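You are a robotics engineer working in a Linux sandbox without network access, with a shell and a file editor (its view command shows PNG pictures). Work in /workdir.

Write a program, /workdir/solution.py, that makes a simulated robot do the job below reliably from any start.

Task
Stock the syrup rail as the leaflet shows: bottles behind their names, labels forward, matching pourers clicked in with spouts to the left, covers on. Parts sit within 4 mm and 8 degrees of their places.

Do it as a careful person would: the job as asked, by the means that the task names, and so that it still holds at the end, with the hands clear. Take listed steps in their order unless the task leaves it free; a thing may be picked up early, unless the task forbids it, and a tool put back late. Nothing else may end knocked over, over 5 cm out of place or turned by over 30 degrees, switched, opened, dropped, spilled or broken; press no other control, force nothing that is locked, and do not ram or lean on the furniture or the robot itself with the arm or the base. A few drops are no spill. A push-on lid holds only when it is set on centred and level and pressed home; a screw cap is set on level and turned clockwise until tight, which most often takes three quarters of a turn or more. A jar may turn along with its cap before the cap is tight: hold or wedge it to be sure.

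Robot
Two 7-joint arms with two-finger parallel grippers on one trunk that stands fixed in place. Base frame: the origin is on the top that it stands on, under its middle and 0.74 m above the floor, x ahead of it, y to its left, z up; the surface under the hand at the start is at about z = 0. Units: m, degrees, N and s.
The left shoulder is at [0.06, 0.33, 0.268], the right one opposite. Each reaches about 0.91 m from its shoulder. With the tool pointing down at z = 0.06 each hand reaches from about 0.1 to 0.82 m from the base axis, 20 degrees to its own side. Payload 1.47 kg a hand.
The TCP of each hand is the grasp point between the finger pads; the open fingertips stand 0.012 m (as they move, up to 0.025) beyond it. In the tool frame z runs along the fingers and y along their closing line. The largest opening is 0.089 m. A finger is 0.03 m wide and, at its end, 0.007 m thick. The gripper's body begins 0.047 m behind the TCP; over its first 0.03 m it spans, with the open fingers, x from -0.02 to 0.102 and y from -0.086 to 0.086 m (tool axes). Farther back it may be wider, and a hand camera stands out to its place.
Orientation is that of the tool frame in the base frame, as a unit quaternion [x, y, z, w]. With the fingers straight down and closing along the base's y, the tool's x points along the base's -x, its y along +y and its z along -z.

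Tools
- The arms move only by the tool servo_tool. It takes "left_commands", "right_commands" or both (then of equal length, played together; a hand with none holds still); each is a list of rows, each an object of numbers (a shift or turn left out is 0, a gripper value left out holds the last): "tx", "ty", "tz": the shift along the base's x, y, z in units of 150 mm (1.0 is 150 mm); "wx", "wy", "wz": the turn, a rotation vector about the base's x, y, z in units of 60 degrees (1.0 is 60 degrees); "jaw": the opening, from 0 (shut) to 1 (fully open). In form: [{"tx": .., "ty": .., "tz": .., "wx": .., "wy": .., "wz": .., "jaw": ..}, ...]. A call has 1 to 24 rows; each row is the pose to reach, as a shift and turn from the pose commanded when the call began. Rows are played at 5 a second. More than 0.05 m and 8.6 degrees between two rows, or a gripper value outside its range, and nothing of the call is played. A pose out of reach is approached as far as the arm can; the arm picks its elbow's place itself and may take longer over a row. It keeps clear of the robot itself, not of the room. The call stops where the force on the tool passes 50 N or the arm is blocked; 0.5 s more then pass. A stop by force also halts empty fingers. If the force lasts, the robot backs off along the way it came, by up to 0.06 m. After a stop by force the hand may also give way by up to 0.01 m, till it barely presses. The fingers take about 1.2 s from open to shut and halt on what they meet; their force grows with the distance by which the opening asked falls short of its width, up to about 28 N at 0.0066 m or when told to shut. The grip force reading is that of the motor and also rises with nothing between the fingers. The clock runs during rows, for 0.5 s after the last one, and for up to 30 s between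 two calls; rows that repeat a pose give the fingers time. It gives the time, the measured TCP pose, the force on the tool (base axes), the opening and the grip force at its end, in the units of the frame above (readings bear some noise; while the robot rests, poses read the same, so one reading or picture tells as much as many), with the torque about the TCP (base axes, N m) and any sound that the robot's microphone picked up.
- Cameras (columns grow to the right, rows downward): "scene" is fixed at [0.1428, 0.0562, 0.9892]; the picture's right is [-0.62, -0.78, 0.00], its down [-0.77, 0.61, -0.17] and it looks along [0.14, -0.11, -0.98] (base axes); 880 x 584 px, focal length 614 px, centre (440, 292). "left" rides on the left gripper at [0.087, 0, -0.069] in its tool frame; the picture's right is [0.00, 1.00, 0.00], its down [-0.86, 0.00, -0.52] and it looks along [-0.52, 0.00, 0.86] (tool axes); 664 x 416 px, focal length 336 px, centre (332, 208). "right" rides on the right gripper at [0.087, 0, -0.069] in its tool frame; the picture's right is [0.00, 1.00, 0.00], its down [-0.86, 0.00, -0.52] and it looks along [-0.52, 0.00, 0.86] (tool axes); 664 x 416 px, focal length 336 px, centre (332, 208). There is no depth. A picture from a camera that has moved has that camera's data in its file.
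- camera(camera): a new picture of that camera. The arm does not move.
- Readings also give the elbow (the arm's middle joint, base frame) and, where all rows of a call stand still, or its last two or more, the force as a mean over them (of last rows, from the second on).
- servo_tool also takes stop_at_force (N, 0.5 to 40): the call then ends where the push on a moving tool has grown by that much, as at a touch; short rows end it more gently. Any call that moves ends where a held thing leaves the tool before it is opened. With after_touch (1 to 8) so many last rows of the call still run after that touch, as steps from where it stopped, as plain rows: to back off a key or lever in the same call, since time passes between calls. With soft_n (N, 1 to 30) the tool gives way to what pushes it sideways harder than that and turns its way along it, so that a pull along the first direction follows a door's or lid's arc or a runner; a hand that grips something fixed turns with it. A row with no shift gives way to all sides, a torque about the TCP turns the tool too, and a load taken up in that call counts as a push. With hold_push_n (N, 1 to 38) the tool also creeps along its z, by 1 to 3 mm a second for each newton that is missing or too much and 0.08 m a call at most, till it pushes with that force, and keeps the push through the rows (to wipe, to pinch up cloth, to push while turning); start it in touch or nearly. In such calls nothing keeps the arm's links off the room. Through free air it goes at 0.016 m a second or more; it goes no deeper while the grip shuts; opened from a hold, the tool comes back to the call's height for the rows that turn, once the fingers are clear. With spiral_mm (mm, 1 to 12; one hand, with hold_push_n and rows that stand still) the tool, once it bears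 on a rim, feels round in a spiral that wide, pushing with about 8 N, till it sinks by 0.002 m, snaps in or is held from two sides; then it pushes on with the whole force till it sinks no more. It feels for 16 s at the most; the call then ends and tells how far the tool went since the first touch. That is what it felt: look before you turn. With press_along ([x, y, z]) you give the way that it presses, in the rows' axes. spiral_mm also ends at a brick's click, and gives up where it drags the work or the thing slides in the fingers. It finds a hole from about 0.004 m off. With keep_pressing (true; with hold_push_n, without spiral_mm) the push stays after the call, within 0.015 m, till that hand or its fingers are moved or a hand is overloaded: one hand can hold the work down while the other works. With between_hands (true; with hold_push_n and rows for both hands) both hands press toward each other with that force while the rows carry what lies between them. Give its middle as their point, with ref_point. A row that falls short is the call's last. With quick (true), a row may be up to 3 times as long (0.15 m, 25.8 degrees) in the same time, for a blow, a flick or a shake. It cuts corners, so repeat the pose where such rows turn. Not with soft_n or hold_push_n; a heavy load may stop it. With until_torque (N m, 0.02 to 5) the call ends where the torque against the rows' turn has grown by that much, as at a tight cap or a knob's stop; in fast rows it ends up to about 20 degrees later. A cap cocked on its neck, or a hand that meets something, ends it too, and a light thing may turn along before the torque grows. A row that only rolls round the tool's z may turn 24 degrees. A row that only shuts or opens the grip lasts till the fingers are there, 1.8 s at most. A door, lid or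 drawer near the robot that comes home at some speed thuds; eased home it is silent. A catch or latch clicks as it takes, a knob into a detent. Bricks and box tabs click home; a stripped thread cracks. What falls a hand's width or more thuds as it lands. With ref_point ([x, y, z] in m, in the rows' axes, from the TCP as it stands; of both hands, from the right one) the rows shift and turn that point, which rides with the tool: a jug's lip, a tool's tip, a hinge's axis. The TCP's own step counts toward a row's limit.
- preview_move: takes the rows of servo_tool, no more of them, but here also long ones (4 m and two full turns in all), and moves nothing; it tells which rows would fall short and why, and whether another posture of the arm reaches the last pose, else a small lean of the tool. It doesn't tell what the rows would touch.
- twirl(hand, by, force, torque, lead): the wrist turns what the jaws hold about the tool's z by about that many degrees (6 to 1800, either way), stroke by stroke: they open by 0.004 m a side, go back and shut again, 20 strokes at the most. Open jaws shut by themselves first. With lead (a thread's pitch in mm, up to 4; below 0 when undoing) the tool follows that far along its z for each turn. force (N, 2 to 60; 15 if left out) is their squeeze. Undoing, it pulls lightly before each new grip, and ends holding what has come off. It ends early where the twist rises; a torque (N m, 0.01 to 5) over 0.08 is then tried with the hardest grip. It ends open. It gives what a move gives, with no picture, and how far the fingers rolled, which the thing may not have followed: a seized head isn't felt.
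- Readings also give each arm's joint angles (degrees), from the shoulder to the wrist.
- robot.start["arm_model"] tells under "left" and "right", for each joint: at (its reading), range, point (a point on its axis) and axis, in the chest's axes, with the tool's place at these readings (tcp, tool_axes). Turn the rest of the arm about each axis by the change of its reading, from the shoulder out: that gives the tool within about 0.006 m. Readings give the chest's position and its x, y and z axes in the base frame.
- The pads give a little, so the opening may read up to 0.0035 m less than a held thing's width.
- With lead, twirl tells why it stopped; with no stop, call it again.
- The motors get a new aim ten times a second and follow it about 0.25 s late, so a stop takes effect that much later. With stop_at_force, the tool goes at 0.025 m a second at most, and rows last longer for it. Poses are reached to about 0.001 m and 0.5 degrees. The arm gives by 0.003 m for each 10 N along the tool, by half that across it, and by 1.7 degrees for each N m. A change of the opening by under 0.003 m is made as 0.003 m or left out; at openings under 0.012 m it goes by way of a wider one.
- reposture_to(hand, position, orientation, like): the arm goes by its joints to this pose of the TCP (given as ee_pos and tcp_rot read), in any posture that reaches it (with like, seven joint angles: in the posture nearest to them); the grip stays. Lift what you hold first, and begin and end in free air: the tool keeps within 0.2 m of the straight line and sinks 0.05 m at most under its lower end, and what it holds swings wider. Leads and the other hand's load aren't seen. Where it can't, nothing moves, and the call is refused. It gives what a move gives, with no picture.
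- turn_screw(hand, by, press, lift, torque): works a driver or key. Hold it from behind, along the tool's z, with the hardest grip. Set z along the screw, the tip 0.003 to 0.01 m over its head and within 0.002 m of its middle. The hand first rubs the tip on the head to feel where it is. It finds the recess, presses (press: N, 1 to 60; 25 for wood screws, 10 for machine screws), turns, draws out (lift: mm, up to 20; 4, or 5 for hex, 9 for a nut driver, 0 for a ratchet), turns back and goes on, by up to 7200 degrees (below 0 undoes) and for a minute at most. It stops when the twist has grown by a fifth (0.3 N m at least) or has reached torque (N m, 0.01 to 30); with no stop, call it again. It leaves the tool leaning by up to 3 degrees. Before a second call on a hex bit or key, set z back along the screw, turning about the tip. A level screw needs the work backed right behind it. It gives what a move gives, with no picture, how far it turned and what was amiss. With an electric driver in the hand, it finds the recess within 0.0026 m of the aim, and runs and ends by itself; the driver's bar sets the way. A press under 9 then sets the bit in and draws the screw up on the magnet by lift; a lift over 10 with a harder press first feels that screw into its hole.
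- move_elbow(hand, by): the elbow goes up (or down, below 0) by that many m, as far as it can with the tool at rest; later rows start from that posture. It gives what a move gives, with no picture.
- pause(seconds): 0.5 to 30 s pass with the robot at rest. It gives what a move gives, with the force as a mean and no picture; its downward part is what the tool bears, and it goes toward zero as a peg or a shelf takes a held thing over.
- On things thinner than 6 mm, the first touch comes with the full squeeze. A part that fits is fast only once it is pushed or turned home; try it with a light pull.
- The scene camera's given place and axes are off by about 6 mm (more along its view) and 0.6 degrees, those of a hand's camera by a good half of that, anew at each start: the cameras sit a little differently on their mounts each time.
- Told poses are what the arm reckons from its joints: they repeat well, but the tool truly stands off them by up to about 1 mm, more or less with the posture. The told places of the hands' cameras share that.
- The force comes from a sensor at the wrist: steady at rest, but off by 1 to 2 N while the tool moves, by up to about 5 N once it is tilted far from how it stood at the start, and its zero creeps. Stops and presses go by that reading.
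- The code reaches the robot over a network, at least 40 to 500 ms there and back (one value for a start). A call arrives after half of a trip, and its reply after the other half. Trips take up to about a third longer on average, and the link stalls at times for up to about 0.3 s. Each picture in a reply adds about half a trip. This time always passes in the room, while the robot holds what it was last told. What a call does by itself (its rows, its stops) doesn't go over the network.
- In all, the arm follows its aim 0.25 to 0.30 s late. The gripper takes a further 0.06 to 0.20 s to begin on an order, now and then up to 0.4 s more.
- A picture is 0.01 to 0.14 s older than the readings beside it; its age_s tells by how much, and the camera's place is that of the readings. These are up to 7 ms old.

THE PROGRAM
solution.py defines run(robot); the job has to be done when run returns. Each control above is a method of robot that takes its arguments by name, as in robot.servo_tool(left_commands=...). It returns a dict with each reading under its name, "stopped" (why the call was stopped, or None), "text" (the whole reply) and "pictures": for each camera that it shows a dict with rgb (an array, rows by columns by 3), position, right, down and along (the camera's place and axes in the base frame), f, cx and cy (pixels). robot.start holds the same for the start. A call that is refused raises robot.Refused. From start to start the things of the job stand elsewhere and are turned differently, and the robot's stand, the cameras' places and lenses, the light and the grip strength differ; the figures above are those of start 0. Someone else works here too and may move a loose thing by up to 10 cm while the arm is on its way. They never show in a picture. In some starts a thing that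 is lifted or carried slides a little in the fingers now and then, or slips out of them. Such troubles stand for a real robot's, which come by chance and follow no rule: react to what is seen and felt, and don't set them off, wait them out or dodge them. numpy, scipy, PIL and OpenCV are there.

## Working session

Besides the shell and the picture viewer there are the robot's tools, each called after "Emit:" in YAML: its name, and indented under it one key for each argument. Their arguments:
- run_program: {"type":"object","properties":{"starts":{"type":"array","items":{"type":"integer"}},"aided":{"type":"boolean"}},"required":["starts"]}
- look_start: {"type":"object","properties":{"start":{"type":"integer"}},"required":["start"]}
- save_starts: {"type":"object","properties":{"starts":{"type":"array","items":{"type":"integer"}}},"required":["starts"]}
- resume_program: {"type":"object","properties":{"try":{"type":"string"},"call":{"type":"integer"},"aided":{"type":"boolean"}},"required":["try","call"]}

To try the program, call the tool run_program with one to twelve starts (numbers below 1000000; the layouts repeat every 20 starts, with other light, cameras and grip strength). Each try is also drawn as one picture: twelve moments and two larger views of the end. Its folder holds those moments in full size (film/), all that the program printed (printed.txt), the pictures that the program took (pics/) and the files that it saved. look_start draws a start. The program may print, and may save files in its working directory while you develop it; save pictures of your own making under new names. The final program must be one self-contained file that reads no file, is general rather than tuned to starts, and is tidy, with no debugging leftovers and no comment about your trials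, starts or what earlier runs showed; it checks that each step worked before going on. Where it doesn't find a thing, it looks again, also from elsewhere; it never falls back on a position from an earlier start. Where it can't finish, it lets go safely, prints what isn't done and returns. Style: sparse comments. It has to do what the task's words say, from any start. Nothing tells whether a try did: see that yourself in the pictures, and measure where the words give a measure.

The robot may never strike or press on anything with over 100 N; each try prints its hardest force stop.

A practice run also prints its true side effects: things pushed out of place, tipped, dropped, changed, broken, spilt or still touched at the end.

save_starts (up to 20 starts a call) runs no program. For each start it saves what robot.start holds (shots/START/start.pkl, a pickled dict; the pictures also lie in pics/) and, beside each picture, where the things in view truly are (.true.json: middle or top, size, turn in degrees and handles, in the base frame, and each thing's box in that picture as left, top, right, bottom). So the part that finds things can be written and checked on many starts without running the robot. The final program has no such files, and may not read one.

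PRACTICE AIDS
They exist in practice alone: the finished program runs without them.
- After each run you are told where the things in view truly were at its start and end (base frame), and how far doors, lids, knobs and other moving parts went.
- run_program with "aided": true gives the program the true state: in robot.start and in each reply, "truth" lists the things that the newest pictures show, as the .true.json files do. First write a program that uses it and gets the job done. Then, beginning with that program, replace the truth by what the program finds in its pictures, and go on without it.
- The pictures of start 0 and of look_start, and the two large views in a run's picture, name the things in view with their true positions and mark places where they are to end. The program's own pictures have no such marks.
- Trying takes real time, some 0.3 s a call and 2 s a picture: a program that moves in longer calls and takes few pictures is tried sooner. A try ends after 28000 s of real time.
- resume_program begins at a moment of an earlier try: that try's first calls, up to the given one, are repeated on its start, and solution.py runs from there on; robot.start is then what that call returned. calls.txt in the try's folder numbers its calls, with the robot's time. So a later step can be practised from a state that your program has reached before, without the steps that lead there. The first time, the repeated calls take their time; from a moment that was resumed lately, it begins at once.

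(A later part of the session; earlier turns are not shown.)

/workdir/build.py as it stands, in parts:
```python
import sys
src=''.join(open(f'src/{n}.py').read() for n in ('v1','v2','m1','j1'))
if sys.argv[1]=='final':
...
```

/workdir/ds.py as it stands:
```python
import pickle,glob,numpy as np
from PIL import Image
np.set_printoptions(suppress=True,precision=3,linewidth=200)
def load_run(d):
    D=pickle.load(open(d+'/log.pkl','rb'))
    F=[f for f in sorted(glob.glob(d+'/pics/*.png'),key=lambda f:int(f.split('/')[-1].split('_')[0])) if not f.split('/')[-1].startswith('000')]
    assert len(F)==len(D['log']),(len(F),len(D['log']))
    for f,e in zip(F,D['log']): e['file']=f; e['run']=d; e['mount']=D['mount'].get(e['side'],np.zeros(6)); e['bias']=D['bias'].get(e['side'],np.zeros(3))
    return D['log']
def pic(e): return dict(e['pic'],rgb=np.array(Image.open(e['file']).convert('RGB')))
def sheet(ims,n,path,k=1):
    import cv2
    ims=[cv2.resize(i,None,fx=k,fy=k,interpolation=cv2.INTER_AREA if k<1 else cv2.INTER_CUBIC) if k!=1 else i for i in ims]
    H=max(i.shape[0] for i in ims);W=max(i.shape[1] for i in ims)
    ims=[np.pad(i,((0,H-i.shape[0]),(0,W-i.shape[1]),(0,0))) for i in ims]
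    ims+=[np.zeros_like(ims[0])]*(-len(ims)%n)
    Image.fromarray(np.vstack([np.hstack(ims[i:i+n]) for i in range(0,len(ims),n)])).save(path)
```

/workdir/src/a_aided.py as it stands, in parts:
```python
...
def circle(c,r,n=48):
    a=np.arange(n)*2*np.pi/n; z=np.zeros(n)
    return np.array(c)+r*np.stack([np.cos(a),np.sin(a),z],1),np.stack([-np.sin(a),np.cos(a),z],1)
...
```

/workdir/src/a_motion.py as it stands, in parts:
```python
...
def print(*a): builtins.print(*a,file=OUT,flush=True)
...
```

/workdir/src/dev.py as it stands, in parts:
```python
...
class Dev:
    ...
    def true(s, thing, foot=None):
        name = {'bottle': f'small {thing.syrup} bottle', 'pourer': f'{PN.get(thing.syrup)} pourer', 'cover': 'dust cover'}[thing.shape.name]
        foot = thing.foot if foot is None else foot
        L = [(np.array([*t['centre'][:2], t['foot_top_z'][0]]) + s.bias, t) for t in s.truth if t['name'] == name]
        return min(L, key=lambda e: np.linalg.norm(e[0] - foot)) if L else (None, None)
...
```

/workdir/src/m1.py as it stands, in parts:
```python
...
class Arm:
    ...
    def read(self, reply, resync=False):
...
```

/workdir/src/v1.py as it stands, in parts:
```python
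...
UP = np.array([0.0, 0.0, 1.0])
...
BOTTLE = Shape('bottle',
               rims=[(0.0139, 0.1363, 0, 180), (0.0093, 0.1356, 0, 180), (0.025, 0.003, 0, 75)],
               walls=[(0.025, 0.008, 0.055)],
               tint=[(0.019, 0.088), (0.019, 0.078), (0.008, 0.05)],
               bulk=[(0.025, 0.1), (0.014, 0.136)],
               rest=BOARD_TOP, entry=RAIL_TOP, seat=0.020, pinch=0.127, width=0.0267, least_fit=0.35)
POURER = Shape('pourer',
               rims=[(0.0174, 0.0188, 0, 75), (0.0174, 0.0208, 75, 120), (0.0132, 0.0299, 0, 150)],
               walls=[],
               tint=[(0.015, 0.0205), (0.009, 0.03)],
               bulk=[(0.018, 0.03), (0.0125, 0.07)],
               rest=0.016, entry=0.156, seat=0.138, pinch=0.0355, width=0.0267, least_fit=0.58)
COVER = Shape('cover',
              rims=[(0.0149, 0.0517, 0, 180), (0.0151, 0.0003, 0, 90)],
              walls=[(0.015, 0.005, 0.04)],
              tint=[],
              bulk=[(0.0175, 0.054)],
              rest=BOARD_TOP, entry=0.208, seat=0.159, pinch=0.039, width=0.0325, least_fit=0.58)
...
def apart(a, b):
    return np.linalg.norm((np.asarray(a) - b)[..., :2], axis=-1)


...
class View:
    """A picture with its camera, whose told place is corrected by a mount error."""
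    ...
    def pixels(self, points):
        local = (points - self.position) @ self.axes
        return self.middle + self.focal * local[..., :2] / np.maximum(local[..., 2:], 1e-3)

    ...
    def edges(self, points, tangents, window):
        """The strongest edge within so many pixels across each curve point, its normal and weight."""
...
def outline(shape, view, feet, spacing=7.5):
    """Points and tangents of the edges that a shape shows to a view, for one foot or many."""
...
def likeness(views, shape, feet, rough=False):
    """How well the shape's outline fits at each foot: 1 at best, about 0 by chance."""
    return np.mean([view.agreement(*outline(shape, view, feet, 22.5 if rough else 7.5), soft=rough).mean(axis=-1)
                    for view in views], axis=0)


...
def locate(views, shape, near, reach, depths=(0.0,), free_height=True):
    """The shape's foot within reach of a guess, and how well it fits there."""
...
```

```bash
cd /workdir; cut -c1-170 runs/014_start8/log.txt | head -190
```

```text
rail [ 0.348 -0.103  0.062] 0.031399158976477166 0.9718151193583201
calib [-0.267  1.042 -1.38 ] [ 0.427  0.252 -0.176] bias [0.702 0.22  0.   ] turn 0.36 [0.97, 0.96, 0.97, 0.97] 27.8
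  survey ['honey 0.36 e1', 'grenadine 0.64 e1', 'mint 0.42 e3', 'violet 0.67 e1']
  survey ['honey 0.80 e1', 'grenadine 0.83 e1', 'mint 0.82 e2', 'violet 0.79 e1']
  survey [' 0.83 e1', ' 0.79 e1', ' 0.73 e2', ' 0.69 e2']
== bottle honey 27.8
  survey ['honey 0.75 e0', 'grenadine 0.77 e0', 'mint 0.58 e1', 'violet 0.56 e1']
    observe  #6 c24 h-23 l0 fit 0.81 [ 203.679 -146.082   11.802] err [-0.   0.7 -0.2] tilt 0
    observe  #7 c27 h-157 l0 fit 0.78 [ 204.011 -146.666   12.293] err [0.3 0.1 0.3] tilt 0
    label by -40.1 true -40.0 err -0.1
    choose [  0.204  -0.147   0.178 -40.862   0.      0.   ] wish -41 room 34 []
    around   #8 c31 h-41 l0 fit 0.79 [ 203.679 -146.259   11.84 ] err [-0.   0.5 -0.2] tilt 0
    choose [  0.35    0.      0.204 -80.997   0.      0.   ] wish -81 room 72 []
    route [array([ 0.287, -0.093])] 0.20400000000000001
    held     #9 c39 h-81 l0 fit 0.58 [350.162   0.252  76.766] err [ 0.5  0.  -0.2] tilt 0
    target [ 0.725 -0.381] 0.83 shift [ 0.597 -0.415] slide [ 0.316 -0.094 -0.134]
    down True -0.0 -2.8 0.0268
    observe  #10 c46 h-125 l0 fit 0.57 [350.807   0.08   19.588] err [ 0.1  0.9 -0.4] tilt 0
    observe  #11 c49 h-200 l0 fit 0.60 [350.252  -0.748  20.638] err [-0.5  0.   0.6] tilt 0
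    label by -1.6 true -1.0 err -0.6
== bottle grenadine 73.8
  survey ['grenadine 0.82 e0', 'mint 0.46 e5', 'violet 0.59 e1']
    observe  #13 c56 h-27 l0 fit 0.81 [ 192.751 -234.031   11.856] err [ 0.   0.7 -0.1] tilt 0
    observe  #14 c59 h-4 l0 fit 0.80 [ 192.741 -234.12    12.06 ] err [0.  0.7 0.1] tilt 0
    label by 129.4 true 128.0 err 1.4
    choose [   0.193   -0.234    0.178 -100.061    0.       0.   ] wish -130 room -1 []
    around   #15 c65 h-100 l0 fit 0.69 [ 193.186 -234.413   12.056] err [0.5 0.4 0.1] tilt 0
    choose [ 0.35  -0.07   0.204 29.304  0.     0.   ] wish 29 room 18 []
    route [] 0.20400000000000001
    held     #16 c72 h29 l0 fit 0.75 [350.61  -68.787  76.474] err [-1.1 -0.  -0.5] tilt 0
    target [-0.274  0.071] 0.84 shift [-0.404 -0.923] slide [-0.155  0.273 -0.726]
    down True -0.5 -2.7 0.0268
    observe  #17 c79 h-125 l0 fit 0.57 [351.263 -69.807  19.551] err [ 0.6 -0.  -0.4] tilt 0
    observe  #18 c82 h-205 l0 fit 0.61 [350.697 -70.459  20.23 ] err [-0.  -0.7  0.2] tilt 0
    label by -1.6 true -1.0 err -0.6
== bottle mint 120.0
  survey ['mint 0.72 e1', 'violet 0.81 e0']
    observe  #20 c89 h-109 l0 fit 0.74 [211.423  19.912  12.552] err [-0.3 -0.3  0.6] tilt 0
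    observe  #21 c92 h-119 l0 fit 0.77 [211.526  19.733  12.833] err [-0.2 -0.5  0.8] tilt 0
    label by -15.6 true -15.0 err -0.6
    choose [  0.212   0.02    0.179 -53.283   0.      0.   ] wish -53 room 34 []
    around   #22 c96 h-53 l0 fit 0.64 [211.628  20.211  12.19 ] err [-0.1 -0.   0.2] tilt 0
    choose [  0.351  -0.14    0.204 -68.918   0.      0.   ] wish -69 room 30 []
    route [array([ 0.261, -0.009]), array([ 0.291, -0.139])] 0.20400000000000001
    held     #23 c105 h-69 l0 fit 0.69 [ 350.98  -139.09    76.672] err [0.3 0.7 0.7] tilt 0
    target [-0.173  0.029] 0.73 shift [-0.228 -0.66 ] slide [ 0.554 -0.243  0.172]
    down True 0.1 -1.8 0.0268
    observe  #24 c112 h-125 l0 fit 0.59 [ 350.36  -139.119   19.211] err [ 0.7  0.7 -0.8] tilt 0
    observe  #25 c115 h-205 l0 fit 0.64 [ 349.783 -139.718   19.807] err [ 0.1  0.1 -0.2] tilt 0
    label by 0.4 true 1.0 err -0.6
== bottle violet 156.2
  survey ['violet 0.79 e0']
    observe  #27 c122 h-115 l0 fit 0.82 [202.099 -62.677  11.842] err [ 0.4  0.1 -0.2] tilt 0
    observe  #28 c125 h-182 l0 fit 0.79 [202.    -62.802  11.943] err [ 0.3 -0.  -0.1] tilt 0
    label by 49.4 true 50.0 err -0.6
    choose [  0.202  -0.063   0.178 -90.565   0.      0.   ] wish -91 room 58 []
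    around   #29 c129 h-91 l0 fit 0.74 [201.82  -62.048  11.943] err [ 0.1  0.7 -0.1] tilt 0
    choose [  0.351  -0.21    0.204 -41.2     0.      0.   ] wish -41 room 23 []
    route [array([ 0.287, -0.196])] 0.20400000000000001
    held     #30 c137 h-41 l0 fit 0.71 [ 352.02  -209.161   76.111] err [ 0.3  0.6 -0.9] tilt 0
    target [-0.577  0.814] 0.58 shift [-1.227  0.197] slide [ 0.343  0.331 -0.289]
    down True -0.6 -2.0 0.0268
    observe  #31 c144 h-125 l0 fit 0.57 [ 350.884 -208.986   19.477] err [ 0.2  0.8 -0.5] tilt 0
    observe  #32 c147 h-205 l0 fit 0.70 [ 350.687 -209.158   19.567] err [-0.   0.6 -0.4] tilt 0
    label by 0.4 true 1.0 err -0.6
== pourer honey 195.0
  survey ['honey 0.81 e1', 'grenadine 0.87 e1', 'mint 0.87 e1', 'violet 0.87 e1']
    observe  #34 c154 h-82 l0 fit 0.90 [324.478 130.909  15.409] err [-0.2  0.7 -0.6] tilt 0
    observe  #35 c157 h-77 l0 fit 0.90 [324.613 131.25   14.881] err [-0.1  1.  -1.1] tilt 0
    spout by -70.5 true -70.0 err -0.5
    choose [ 0.325  0.131  0.115 -7.564  0.     0.   ] wish -8 room 26 []
    around   #36 c161 h-8 l0 fit 0.78 [324.05  131.102  14.883] err [-0.7  0.9 -1.1] tilt 0
    choose [  0.35   -0.001   0.218 -78.077   0.      0.   ] wish -78 room 41 []
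    route None 0.27
    held     #37 c169 h-78 l0 fit 0.61 [349.81    5.179 178.661] err [-0.9  6.  -4.3] tilt 0
    target [0.367 0.477] 0.68 shift [ 0.809 -5.45 ] slide [-0.594  5.813 -3.839]
    down True 13.0 0.5 0.0264
    held     #38 c173 h-78 l0 fit 0.62 [350.32   -0.585 178.959] err [-1.4  6.2 -5. ] tilt 0
    target [0.625 0.499] 0.63 shift [0.557 0.336] slide [-0.284  5.849 -3.641]
    down True 13.3 0.3 0.0264
      ! 176 servo_tool ['the left tool went since the first touch: [-0.0001, -0.0004, 0.0004]']
    held     #39 c179 h-78 l0 fit 0.60 [349.96   -1.231 180.096] err [-1.7  5.5 -4.9] tilt 0
    target [0.821 1.463] 0.66 shift [1.113 1.946] slide [-1.04   5.969 -3.104]
    down True 13.5 0.6 0.0264
      ! 182 servo_tool ['the left tool went since the first touch: [-0.0063, -0.0051, 0.0005]']
SETBACK the pourer did not go into its place
    route None 0.27
  survey ['honey 0.85 e1', 'grenadine 0.86 e1', 'mint 0.87 e1', 'violet 0.85 e1']
    observe  #42 c200 h13 l0 fit 0.90 [323.366 131.337  16.618] err [-0.3  1.1  0.6] tilt 0
    observe  #43 c203 h-77 l0 fit 0.89 [323.2   131.142  15.937] err [-0.5  0.9 -0.1] tilt 0
    spout by -69.7 true -70.0 err 0.3
    choose [ 0.323  0.131  0.116 -8.05   0.     0.   ] wish -8 room 25 []
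    around   #44 c207 h-8 l0 fit 0.78 [323.312 131.527  15.937] err [-0.4  1.3 -0.1] tilt 0
    choose [  0.35   -0.001   0.218 -77.754   0.      0.   ] wish -78 room 41 []
    route None 0.27
    held     #45 c215 h-78 l0 fit 0.59 [350.413   4.717 178.824] err [-1.3  5.5 -4.2] tilt 0
    target [1.026 0.864] 0.7 shift [ 0.865 -4.602] slide [-0.736  4.995 -3.976]
    down True 13.7 0.5 0.0264
    held     #46 c219 h-77 l-0 fit 0.60 [350.818   0.555 178.914] err [-0.9  5.3 -4.1] tilt 0
    target [1.286 0.961] 0.65 shift [ 0.72  -0.342] slide [-0.33   5.532 -4.086]
    down True 13.5 0.6 0.0264
      ! 222 servo_tool ['the left tool went since the first touch: [-0.0039, 0.0006, -0.0007]']
    held     #47 c225 h-78 l0 fit 0.59 [348.73    1.309 178.613] err [-1.   6.1 -4.4] tilt 1
    target [-0.161  0.633] 0.65 shift [ 1.361 -1.424] slide [-0.855  5.627 -3.887]
    down True 12.8 -0.3 0.0264
      ! 228 servo_tool ['the left tool went since the first touch: [-0.0032, -0.0041, -0.0001]']
SETBACK the pourer did not go into its place
    route None 0.27
  survey ['honey 0.85 e1', 'grenadine 0.88 e1', 'mint 0.92 e1', 'violet 0.86 e1']
    observe  #50 c246 h13 l0 fit 0.89 [322.681 131.391  16.289] err [-1.   0.2  0.3] tilt 0
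    observe  #51 c249 h-77 l0 fit 0.89 [323.078 131.404  16.886] err [-0.6  0.2  0.9] tilt 0
    spout by -70.6 true -70.0 err -0.6
    choose [ 0.323  0.131  0.117 -7.592  0.     0.   ] wish -8 room 25 []
    around   #52 c253 h-8 l0 fit 0.79 [323.834 131.519  16.882] err [0.1 0.3 0.9] tilt 0
    choose [  0.35   -0.001   0.218 -78.188   0.      0.   ] wish -78 room 41 []
    route None 0.27
    held     #53 c261 h-78 l0 fit 0.59 [350.062   3.306 178.268] err [-0.6  5.1 -3.7] tilt 0
    target [0.737 0.342] 0.68 shift [ 0.927 -3.712] slide [-0.345  4.074 -4.832]
    down True 14.0 0.7 0.0264
    held     #54 c265 h-78 l0 fit 0.59 [350.068  -0.526 178.017] err [-0.6  5.3 -4. ] tilt 1
    target [0.719 0.378] 0.61 shift [0.903 0.155] slide [-0.439  4.042 -4.983]
    down True 13.5 0.6 0.0264
      ! 268 servo_tool ['the left tool went since the first touch: [-0.0013, 0.0009, -0.0005]']
    held     #55 c271 h-78 l1 fit 0.61 [348.875   1.274 177.475] err [-1.8  6.1 -4.5] tilt 2
    target [0.739 2.218] 0.6 shift [2.116 0.196] slide [-0.61   5.393 -5.225]
    down True 12.7 0.6 0.0264
      ! 274 servo_tool ['the left tool went since the first touch: [-0.0015, -0.0029, -0.0002]']
SETBACK the pourer did not go into its place
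    route None 0.27
  survey ['honey 0.84 e1', 'grenadine 0.86 e1', 'mint 0.89 e1', 'violet 0.80 e1']
    observe  #58 c292 h13 l0 fit 0.91 [322.597 132.458  16.415] err [-0.1  0.2  0.4] tilt 0
    observe  #59 c295 h-77 l0 fit 0.90 [322.729 132.261  16.269] err [0.  0.  0.3] tilt 0
    spout by -69.9 true -71.0 err 1.1
    choose [ 0.323  0.132  0.116 -7.878  0.     0.   ] wish -8 room 24 []
    around   #60 c299 h-8 l0 fit 0.80 [322.878 132.441  16.268] err [0.2 0.2 0.3] tilt 0
    choose [  0.35   -0.001   0.218 -77.82    0.      0.   ] wish -78 room 41 []
    route None 0.27
    held     #61 c307 h-78 l0 fit 0.60 [349.041   3.969 178.175] err [-1.7  5.7 -4.8] tilt 0
    target [0.748 0.585] 0.68 shift [ 1.96  -4.132] slide [-1.056  5.135 -5.225]
    down True 13.5 0.6 0.0264
    held     #62 c311 h-78 l0 fit 0.60 [351.375  -0.681 177.655] err [-0.3  5.1 -4.3] tilt 0
    target [ 1.481 -1.846] 0.63 shift [ 0.359 -1.913] slide [-0.252  4.748 -4.645]
    down True 14.0 0.6 0.0264
      ! 314 servo_tool ['the left tool went since the first touch: [-0.0053, 0.0033, -0.0006]']
    held     #63 c317 h-78 l-0 fit 0.59 [345.121   0.882 178.423] err [-1.6  5.7 -4.6] tilt 1
    target [0.733 1.45 ] 0.66 shift [ 5.864 -0.179] slide [-0.772  4.814 -4.477]
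    down True 13.5 0.0 0.0264
      ! 320 servo_tool ['the left tool went since the first touch: [-0.0001, 0.0042, -0.0011]']
SETBACK the pourer did not go into its place
    route None 0.27
FINAL rail [0.35, -0.105, 0.037] -90.0 time 577.4 calls 334
FINAL small honey bottle 2 105 [0.02, 0.156] yaw 16 tilt 0
FINAL dust cover -90 -260 [0.012, 0.066] yaw 0 tilt 0
FINAL small grenadine bottle 1 35 [0.02, 0.156] yaw 1 tilt 0
FINAL dust cover -78 -196 [0.012, 0.066] yaw 0 tilt 0
FINAL small mint bottle 0 -35 [0.02, 0.156] yaw -1 tilt 0
FINAL dust cover -20 -260 [0.012, 0.066] yaw 0 tilt 0
FINAL small violet bottle 0 -105 [0.02, 0.156] yaw -1 tilt 0
FINAL dust cover 6 -200 [0.012, 0.066] yaw -107 tilt 0
FINAL yellow pourer -26 238 [0.016, 0.086] yaw 71 tilt 0
FINAL red pourer -84 236 [0.016, 0.086] yaw -159 tilt 0
FINAL green pourer 31 237 [0.016, 0.086] yaw -59 tilt 0
FINAL purple pourer -142 235 [0.016, 0.086] yaw 131 tilt 0
```

```bash
cd /workdir && cat > dsx.py <<'EOF'
from ds import *
import cv2,time,os
for n in ('v1','v2','m1'): exec(open(f'src/{n}.py').read())
SH=dict(bottle=BOTTLE,pourer=POURER,cover=COVER)
PN=dict(honey='yellow',grenadine='red',mint='green',violet='purple')
OLD=['008_start3','008_start8','009_start1','009_start2','011_start28','011_start43','011_start9','011_start20','011_start11','011_start25']
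def load(runs):
    A=[]
    for r in runs:
        for d in sorted(glob.glob('runs/'+r)):
            try: A+=load_run(d)
            except Exception as e: print(d,repr(e))
    return A
def tr(e,name=None):
    if name is None and 'shape' in e:
        name={'bottle':f"small {e['syrup']} bottle",'pourer':f"{PN.get(e['syrup'])} pourer",'cover':'dust cover'}[e['shape']]
    name=name or e['what'] or 'dust cover'; L=[t for t in e['truth'] if t['name']==name]
    if not L: return None
    return min(L,key=lambda t:np.linalg.norm(np.array(t['centre'])-e.get('foot',e['pos'])))
def foot(e,t):
    return np.array([*t['centre'][:2],t['foot_top_z'][0]])+e['bias']
def view(e): return View(pic(e),e['mount'])
def crop(v,c,s,k,pts=None,pts2=None):
    u,w=v.pixels(c); M=np.array([[k,0,s*k/2-u*k],[0,k,s*k/2-w*k]])
    im=np.uint8(np.clip(cv2.warpAffine(v.image,M,(int(s*k),int(s*k)),flags=cv2.INTER_CUBIC),0,255))
    for P,col in ((pts,(255,0,255)),(pts2,(0,255,255))):
        if P is not None:
            for p in v.pixels(P)@M[:,:2].T+M[:,2]: cv2.circle(im,(int(round(p[0])),int(round(p[1]))),1,col,-1)
    return im
EOF
cat > t.py <<'EOF'
from dsx import *
A=[e for e in load(['014*']) if e['tag']=='held' and e['shape']=='pourer']
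ims=[]
for e in [A[0],A[3],A[-1],A[len(A)//3]]:
    v=view(e); f=foot(e,tr(e)); print(e['run'],e['syrup'],(e['foot']-f)*1e3, likeness([v],POURER,f))
    ims.append(crop(v,f+.035*UP,220,2.2,outline(POURER,v,e['foot'])[0],outline(POURER,v,f)[0]))
ims+= [crop(view(e),e['foot']+.035*UP,220,2.2) for e in (A[0],A[len(A)//3])]
sheet(ims,3,'v/a.png')
EOF
python3 t.py; grep -A3 -E "held" runs/014_start3/log.txt | grep -v "^--" | cut -c1-150 | sed -n 17,75p
```

```text
runs/014_start3 honey [-1.551  5.019 -3.87 ] 0.5680626502140055
runs/014_start3 honey [-0.918  4.865 -4.864] 0.5491544637758663
runs/014_start8 honey [-1.581  5.662 -4.577] 0.546416010069604
runs/014_start3 mint [-5.07   4.143 -5.125] 0.499487624263243
    held     #41 c189 h-77 l0 fit 0.59 [348.794   5.108 179.13 ] err [-1.6  5.  -3.9] tilt 0
    target [0.251 0.124] 0.65 shift [ 1.626 -5.352] slide [-1.063  5.053 -4.271]
    down True 13.7 0.3 0.0264
    held     #42 c193 h-77 l0 fit 0.59 [350.425  -0.337 178.889] err [-0.9  4.6 -4.1] tilt 0
    target [ 0.126 -0.054] 0.6 shift [-0.13  -0.085] slide [-1.275  4.663 -3.911]
    down True 14.0 0.7 0.0264
      ! 196 servo_tool ['the left tool went since the first touch: [-0.0009, 0.001, -0.0001]']
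    held     #43 c199 h-77 l0 fit 0.59 [348.297   0.526 179.212] err [-1.   5.4 -4.8] tilt 1
    target [0.688 1.162] 0.64 shift [2.56  0.267] slide [-1.222  5.341 -4.388]
    down True 12.6 0.8 0.0264
      ! 202 servo_tool ['the left tool went since the first touch: [0.0004, -0.0006, -0.0002]']
    held     #49 c235 h-77 l0 fit 0.61 [348.427   5.953 178.136] err [-0.9  4.9 -4.9] tilt 0
    target [0.647 1.556] 0.69 shift [ 2.388 -4.766] slide [-1.977  5.687 -4.964]
    down True 13.3 0.2 0.0264
    held     #50 c239 h-77 l0 fit 0.59 [351.449   1.378 178.23 ] err [-0.9  5.3 -4.8] tilt 0
    target [0.943 1.274] 0.6 shift [-0.337 -0.473] slide [-1.555  5.912 -4.27 ]
    down True 13.8 0.2 0.0264
      ! 242 servo_tool ['the left tool went since the first touch: [-0.0012, 0.0037, -0.0168]', 'stopped in row 3 (left hand): it sank and bears again
    observe  #51 c248 h-125 l0 fit 0.93 [350.965  -1.98  140.587] err [-0.4 -1.1  1.6] tilt 0
    observe  #52 c251 h-200 l0 fit 0.87 [351.556  -1.129 139.056] err [ 0.2 -0.2  0.1] tilt 0
    spout by -2.3 true -2.0 err -0.3
    held     #63 c309 h32 l0 fit 0.55 [346.364 -72.885 178.611] err [-5.  -3.  -4.4] tilt 0
    target [0.106 0.329] 0.67 shift [4.283 2.8  ] slide [-4.353 -2.714 -4.389]
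    down True 13.6 2.7 0.0268
    held     #64 c313 h32 l0 fit 0.54 [350.848 -70.756 179.082] err [-4.5 -2.8 -3.9] tilt 1
    target [ 0.366 -0.032] 0.62 shift [0.058 0.311] slide [-4.446 -3.179 -4.318]
    down True 13.6 0.5 0.0268
      ! 316 servo_tool ['the left tool went since the first touch: [0.0015, -0.002, -0.0003]']
    held     #65 c319 h32 l0 fit 0.57 [351.791 -71.931 178.213] err [-5.6 -3.  -3.8] tilt 3
    target [-0.069  0.826] 0.6 shift [-1.321  2.343] slide [-5.362 -3.121 -4.287]
    down True 13.0 1.1 0.0268
      ! 322 servo_tool ['the left tool went since the first touch: [0.0009, -0.0028, -0.0005]']
    held     #71 c357 h31 l0 fit 0.56 [345.262 -73.281 177.788] err [-5.1 -3.4 -5.2] tilt 0
    target [ 0.112 -0.677] 0.66 shift [5.39 2.19] slide [-5.068 -3.364 -4.912]
    down True 12.7 0.8 0.0268
    held     #72 c361 h31 l0 fit 0.55 [350.913 -71.382 178.508] err [-4.4 -2.5 -4.5] tilt 0
    target [ 0.209 -0.791] 0.61 shift [-0.164  0.177] slide [-5.281 -3.305 -4.292]
    down True 13.1 1.2 0.0268
      ! 364 servo_tool ['the left tool went since the first touch: [-0.0044, -0.0029, -0.0164]', 'stopped in row 3 (left hand): it sank and bears agai
    observe  #73 c370 h-125 l0 fit 0.88 [351.112 -72.445 140.551] err [-0.2 -0.5  1.6] tilt 0
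    observe  #74 c373 h-205 l0 fit 0.84 [351.591 -71.789 139.322] err [0.2 0.1 0.3] tilt 0
    spout by -17.2 true -17.0 err -0.2
    held     #88 c446 h-35 l0 fit 0.59 [ 345.882 -136.609  177.963] err [-4.5  3.3 -5. ] tilt 0
    target [0.586 0.359] 0.64 shift [ 5.527 -3.441] slide [-4.365  3.2   -4.737]
    down True 13.7 1.1 0.0268
    held     #89 c450 h-35 l-0 fit 0.60 [ 351.276 -139.768  176.875] err [-5.1  4.1 -5.1] tilt 0
    target [0.825 0.237] 0.58 shift [ 0.372 -0.404] slide [-4.717  3.655 -5.225]
    down True 13.0 1.6 0.0268
      ! 453 servo_tool ['the left tool went since the first touch: [0.0044, -0.0017, 0.0001]']
    held     #90 c456 h-35 l0 fit 0.60 [ 356.39  -142.508  178.881] err [-4.   3.4 -5.1] tilt 1
    target [0.148 1.121] 0.52 shift [-5.42  3.22] slide [-4.28   3.608 -4.219]
    down True 13.2 1.0 0.0268
      ! 459 servo_tool ['the left tool went since the first touch: [0.0004, 0.0, 0.0]']
    held     #96 c492 h-35 l0 fit 0.57 [ 346.478 -136.441  177.653] err [-4.9  3.5 -4.3] tilt 0
    target [-0.197  1.447] 0.63 shift [ 4.148 -2.52 ] slide [-4.406  3.328 -5.047]
    down True 13.4 0.7 0.0268
    held     #97 c496 h-35 l0 fit 0.56 [ 350.343 -139.899  177.355] err [-5.   4.  -4.6] tilt 0
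    target [-0.417  1.021] 0.57 shift [0.062 0.511] slide [-4.302  2.916 -5.545]
    down True 12.6 5.8 0.0268
```

View /workdir/v/a.png

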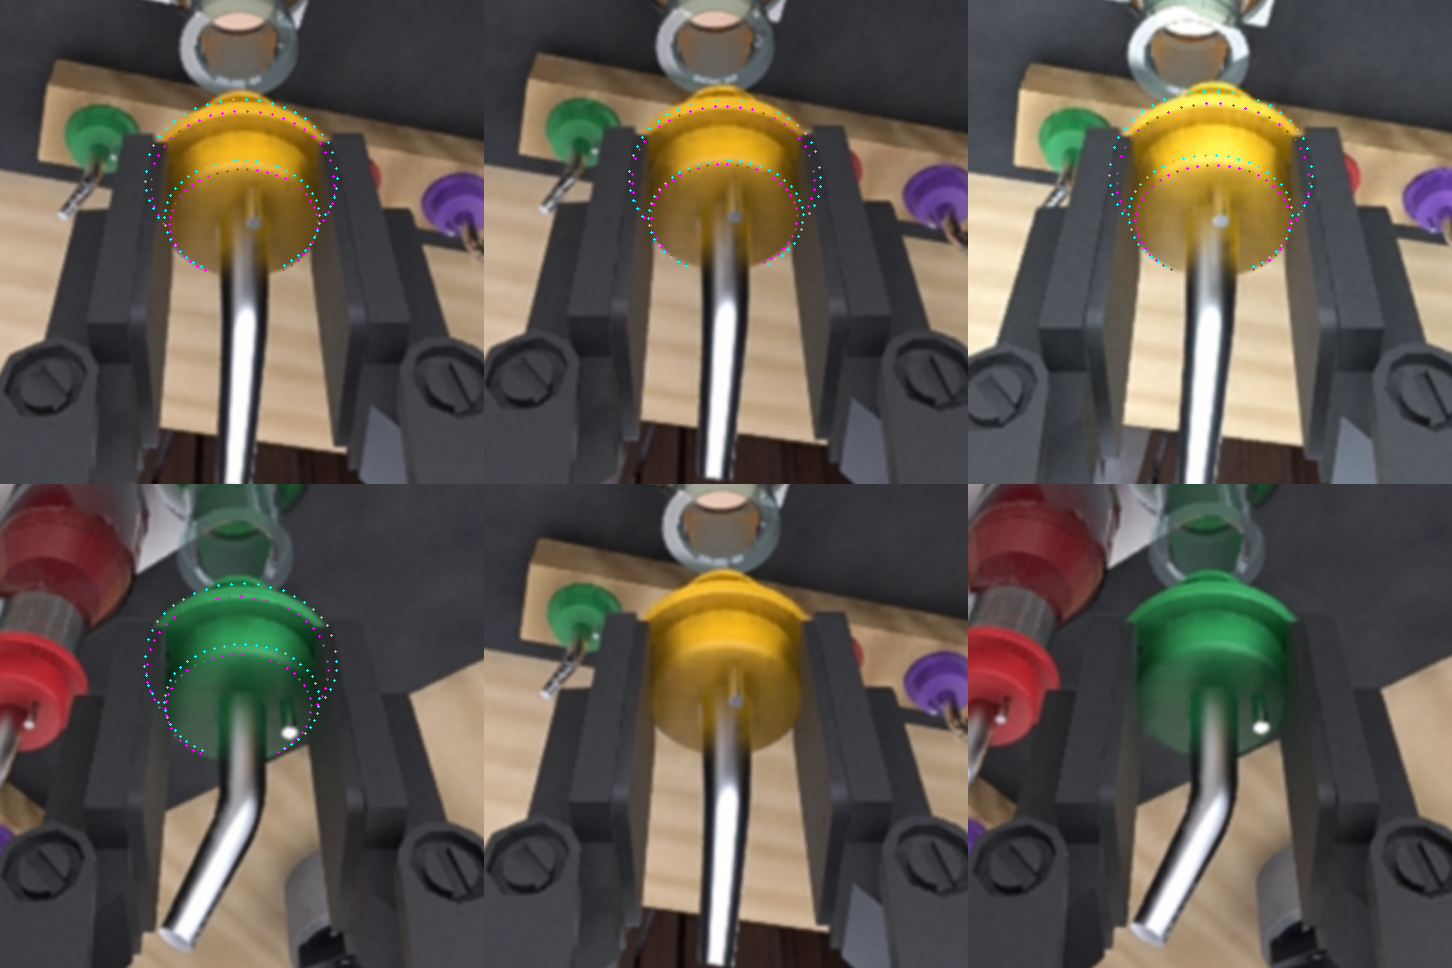

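```bash
cd /workdir && cat > t.py <<'EOF'
import re,glob,numpy as np
for f in sorted(glob.glob('runs/*/log.txt')):
    g=None
    for l in open(f):
        m=re.match(r'\s*[\d.]+ (\w+)\s+(.{9}) w ([\d.]+) F \S+ rel \[(.*?)\] ryaw (\S+) tilt (\S+)',l)
        if not m: continue
        tag=m[1]; v=np.array(m[4].split(),float); y=float(m[5])
        if tag=='grip': g=(v,y); rec=[]
        elif g and tag in('lift','up','via','above'):
            d=v-g[0]; dy=(y-g[1]+180)%360-180
            if abs(d).max()>1.9 or abs(dy)>2 or float(m[6])>1.5: print(f[5:18],tag,m[2],np.round(d,1),dy,m[6],m[3])
EOF
python3 t.py
```

```text
009_start1/lo via red poure [-0.5 -2.   0.5] 0.0 0 0.0269
009_start1/lo above red poure [-0.2 -2.1 -0.6] 0.0 0 0.0269
009_start1/lo above purple po [ 0.  -2.7 -0.5] 0.0 0 0.0269
009_start8/lo via grenadine [114.1 126.5 -46.9] -70.0 0 0.0
009_start8/lo above grenadine [114.3 196.1 -47.1] -70.0 0 0.0
011_start11/l lift grenadine [0.1 1.  8.4] 0.0 0 0.0
011_start11/l via grenadine [ 119.8 -125.5    8.5] 20.0 0 0.0
011_start11/l above grenadine [ 185.2 -101.8    8.4] 20.0 0 0.0
011_start25/l lift grenadine [ 0.6 -1.1  9.9] 0.0 0 0.0
011_start25/l via grenadine [ 121.3 -125.4    8.7] 18.0 0 0.0
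011_start25/l above grenadine [ 185.6 -101.1    9.6] 18.0 0 0.0
011_start28/l via violet bo [-1.1  0.3  0.7] -5.0 0 0.0267
011_start28/l above violet bo [-0.4  0.1  0.4] -5.0 0 0.0267
011_start28/l via red poure [-0.2 -0.9  1.9] 0.0 0 0.0265
011_start9/lo via yellow po [-0.4 -0.7  0.4] 6.0 0 0.0268
011_start9/lo above yellow po [ 0.2 -0.2  0. ] 6.0 0 0.0268
011_start9/lo up purple po [ 0.3  0.2 -0.5] 7.0 0 0.0268
011_start9/lo via purple po [0.8 1.  0.4] 9.0 0 0.0264
011_start9/lo above purple po [0.9 1.3 0.4] 9.0 0 0.0264
```

```bash
cd /workdir && cat > t.py <<'EOF'
from dsx import *
A=load(OLD)
for tag,shape in (('p_around',POURER),('p_held',POURER),('b_around',BOTTLE),('b_held',BOTTLE),('c_around',COVER),('c_held',COVER)):
    R=[]
    for e in [e for e in A if e['tag']==tag and e['width']>.02][:44]:
        t=tr(e)
        if t is None: continue
        v=view(e); f=foot(e,t)
        if apart(f,e['pos'])>.01: continue
        g,fit=locate([v],shape,f,.005,free_height=False); h,fit2=locate([v],shape,f,.005,(-.004,0,.004))
        R.append(np.r_[((g-f)@e['axes'])[:2]*1e3,fit,((h-f)@e['axes'])*1e3])
    R=np.array(R); print(tag,len(R),'mean',R.mean(0),'sd',R.std(0),'minfit',R[:,2].min())
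EOF
python3 t.py
```

```text
p_around 32 mean [-0.024 -0.032  0.79  -0.441 -0.045  0.527] sd [0.585 0.47  0.041 0.704 0.469 0.468] minfit 0.7124484104441514
p_held 44 mean [ 0.022  0.092  0.544 -3.691  0.109  3.225] sd [0.71  0.592 0.048 2.878 0.61  2.116] minfit 0.4201383046938696
b_around 36 mean [-0.238  0.172  0.727 -0.18   0.169 -0.051] sd [0.348 0.441 0.049 0.295 0.434 0.209] minfit 0.6367693864598855
b_held 44 mean [-0.488  0.187  0.601 -0.59   0.182  0.136] sd [0.598 0.616 0.06  0.844 0.618 0.516] minfit 0.5001985769046278
c_around 16 mean [ 0.023  0.12   0.803 -0.285  0.063  0.406] sd [0.316 0.5   0.051 0.412 0.5   0.576] minfit 0.7104246647112475
c_held 32 mean [1.644 0.202 0.703 1.473 0.197 0.211] sd [0.882 0.542 0.061 1.31  0.504 1.072] minfit 0.5941818010023353
```

```bash
cd /workdir && cat > t.py <<'EOF'
from dsx import *
A=load(OLD)
ims=[]
E=[e for e in A if e['tag'] in('c_around','c_held')]
for e in E[0:3]+E[15:18]:
    t=tr(e); v=view(e); f=foot(e,t); g,fit=locate([v],COVER,f,.005,free_height=False)
    print(e['tag'],(g-f)@e['axes']*1e3,(f-e['pos'])@e['axes']*1e3,t['size'] if 'size' in t else '')
    ims.append(crop(v,f+.03*UP,220,2.2,outline(COVER,v,g,15)[0],outline(COVER,v,f,15)[0]))
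sheet(ims,3,'v/a.png')
EOF
python3 t.py
```

```text
c_around [ 0.232  0.796 -0.005] [ 0.091  0.928 50.796] [0.035, 0.035, 0.054]
c_held [2.643 0.788 0.006] [-0.211  0.561 51.199] [0.035, 0.035, 0.054]
c_held [ 2.556 -0.031  0.011] [ 0.499  0.613 50.902] [0.035, 0.035, 0.054]
c_around [-0.347 -0.028 -0.002] [ 0.455  0.485 50.997] [0.035, 0.035, 0.054]
c_held [ 1.163 -0.153 -0.004] [ 1.272 -0.383 50.999] [0.035, 0.035, 0.054]
c_held [ 1.711 -0.044 -0.012] [ 0.07  -0.14  50.701] [0.035, 0.035, 0.054]
```

View /workdir/v/a.png

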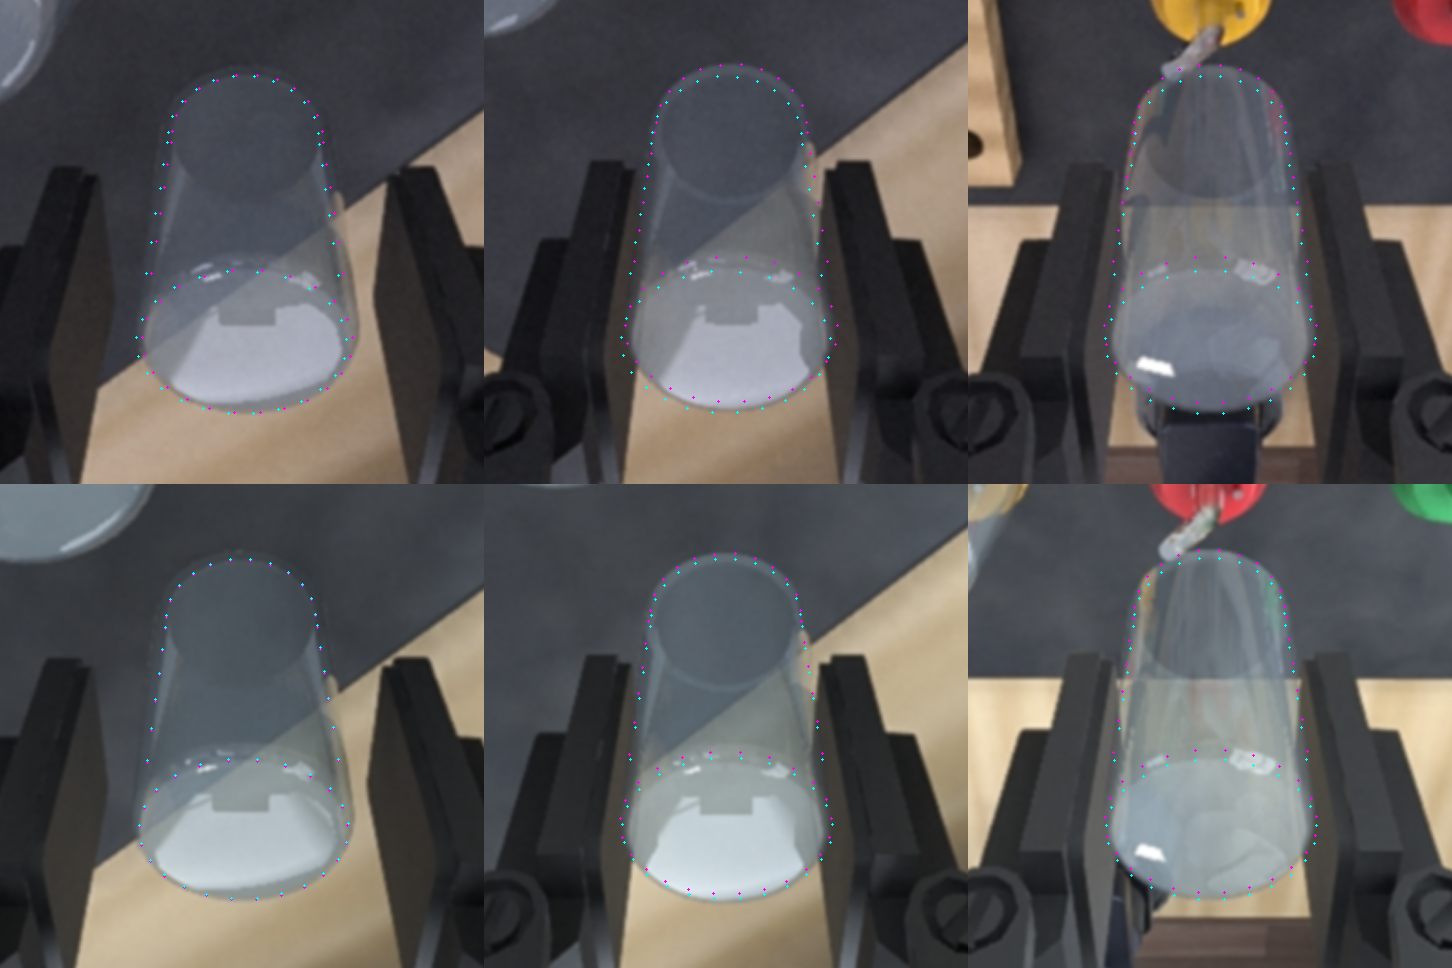

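```bash
cd /workdir && cat > t.py <<'EOF'
from dsx import *
A=load(OLD)
E=[e for e in A if e['tag']=='c_held']
V=[(view(e),foot(e,tr(e)),e['width']) for e in E]
print(sorted(set(w for _,_,w in V)))
rs=np.arange(.0125,.0205,.0005); print(' '*22,np.round(rs*1e3,1))
for h in (.0003,.0517):
    for a,b in ((0,30),(30,60),(60,90),(90,120),(120,150),(150,180)):
        S=np.array([[likeness([v],COVER._replace(rims=[(r,h,a,b)],walls=[]),f) for r in rs] for v,f,w in V])
        # strongest edge radius
        R=[]
        for v,f,w in V:
            P,T=outline(COVER._replace(rims=[(.016,h,a,b)],walls=[]),v,f)
            q,n,wt=v.edges(P,T,9); P2,_=outline(COVER._replace(rims=[(.017,h,a,b)],walls=[]),v,f)
            R.append(16+np.median(((q-v.pixels(P))*n).sum(1)/((v.pixels(P2)-v.pixels(P))*n).sum(1)))
        print(f'{h:.4f} {a:3d}-{b:3d}',np.round(S.mean(0)*100).astype(int),'edge %.1f sd %.1f'%(np.median(R),np.std(R)))
EOF
python3 t.py
```

```text
[0.0, 0.0308, 0.0311, 0.0312, 0.0315, 0.0316, 0.0318, 0.032, 0.0321]
                       [12.5 13.  13.5 14.  14.5 15.  15.5 16.  16.5 17.  17.5 18.  18.5 19.  19.5 20. ]
0.0003   0- 30 [-8 -2 11 31 47 56 62 70 77 78 69 52 31 15  9  7] edge 17.0 sd 0.5
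0.0003  30- 60 [ 7 13 27 42 46 49 57 69 76 72 52 25  6  0  0 -1] edge 16.6 sd 0.3
0.0003  60- 90 [32 37 47 58 67 74 77 76 66 44 21  6  1  0  0  0] edge 15.6 sd 0.5
0.0003  90-120 [23 37 51 58 57 54 54 55 52 43 31 21 14 10  9  9] edge 15.8 sd 0.6
0.0003 120-150 [ -5   5  21  38  47  42  28  16   8   2  -3  -7 -11 -14 -16 -18] edge 14.8 sd 0.8
0.0003 150-180 [ 4 12 25 43 58 64 60 50 40 33 27 18 11  6  3  0] edge 15.2 sd 1.7
0.0517   0- 30 [16 23 31 40 48 48 39 29 29 39 45 43 31 15  2 -4] edge 15.2 sd 0.6
0.0517  30- 60 [14 19 29 39 42 35 29 27 28 26 17  8  4  3  3 -1] edge 15.9 sd 0.6
0.0517  60- 90 [44 59 75 85 84 75 58 37 25 31 46 55 47 30 23 29] edge 14.1 sd 0.4
0.0517  90-120 [35 55 72 74 62 45 24 11  6  7 12 21 27 29 27 25] edge 14.1 sd 0.4
0.0517 120-150 [46 61 73 80 79 67 47 25  9  0 -3 -6 -5 -6 -6 -7] edge 14.1 sd 1.1
0.0517 150-180 [54 65 76 83 84 80 70 54 39 29 23 22 23 23 23 23] edge 14.9 sd 2.0
```

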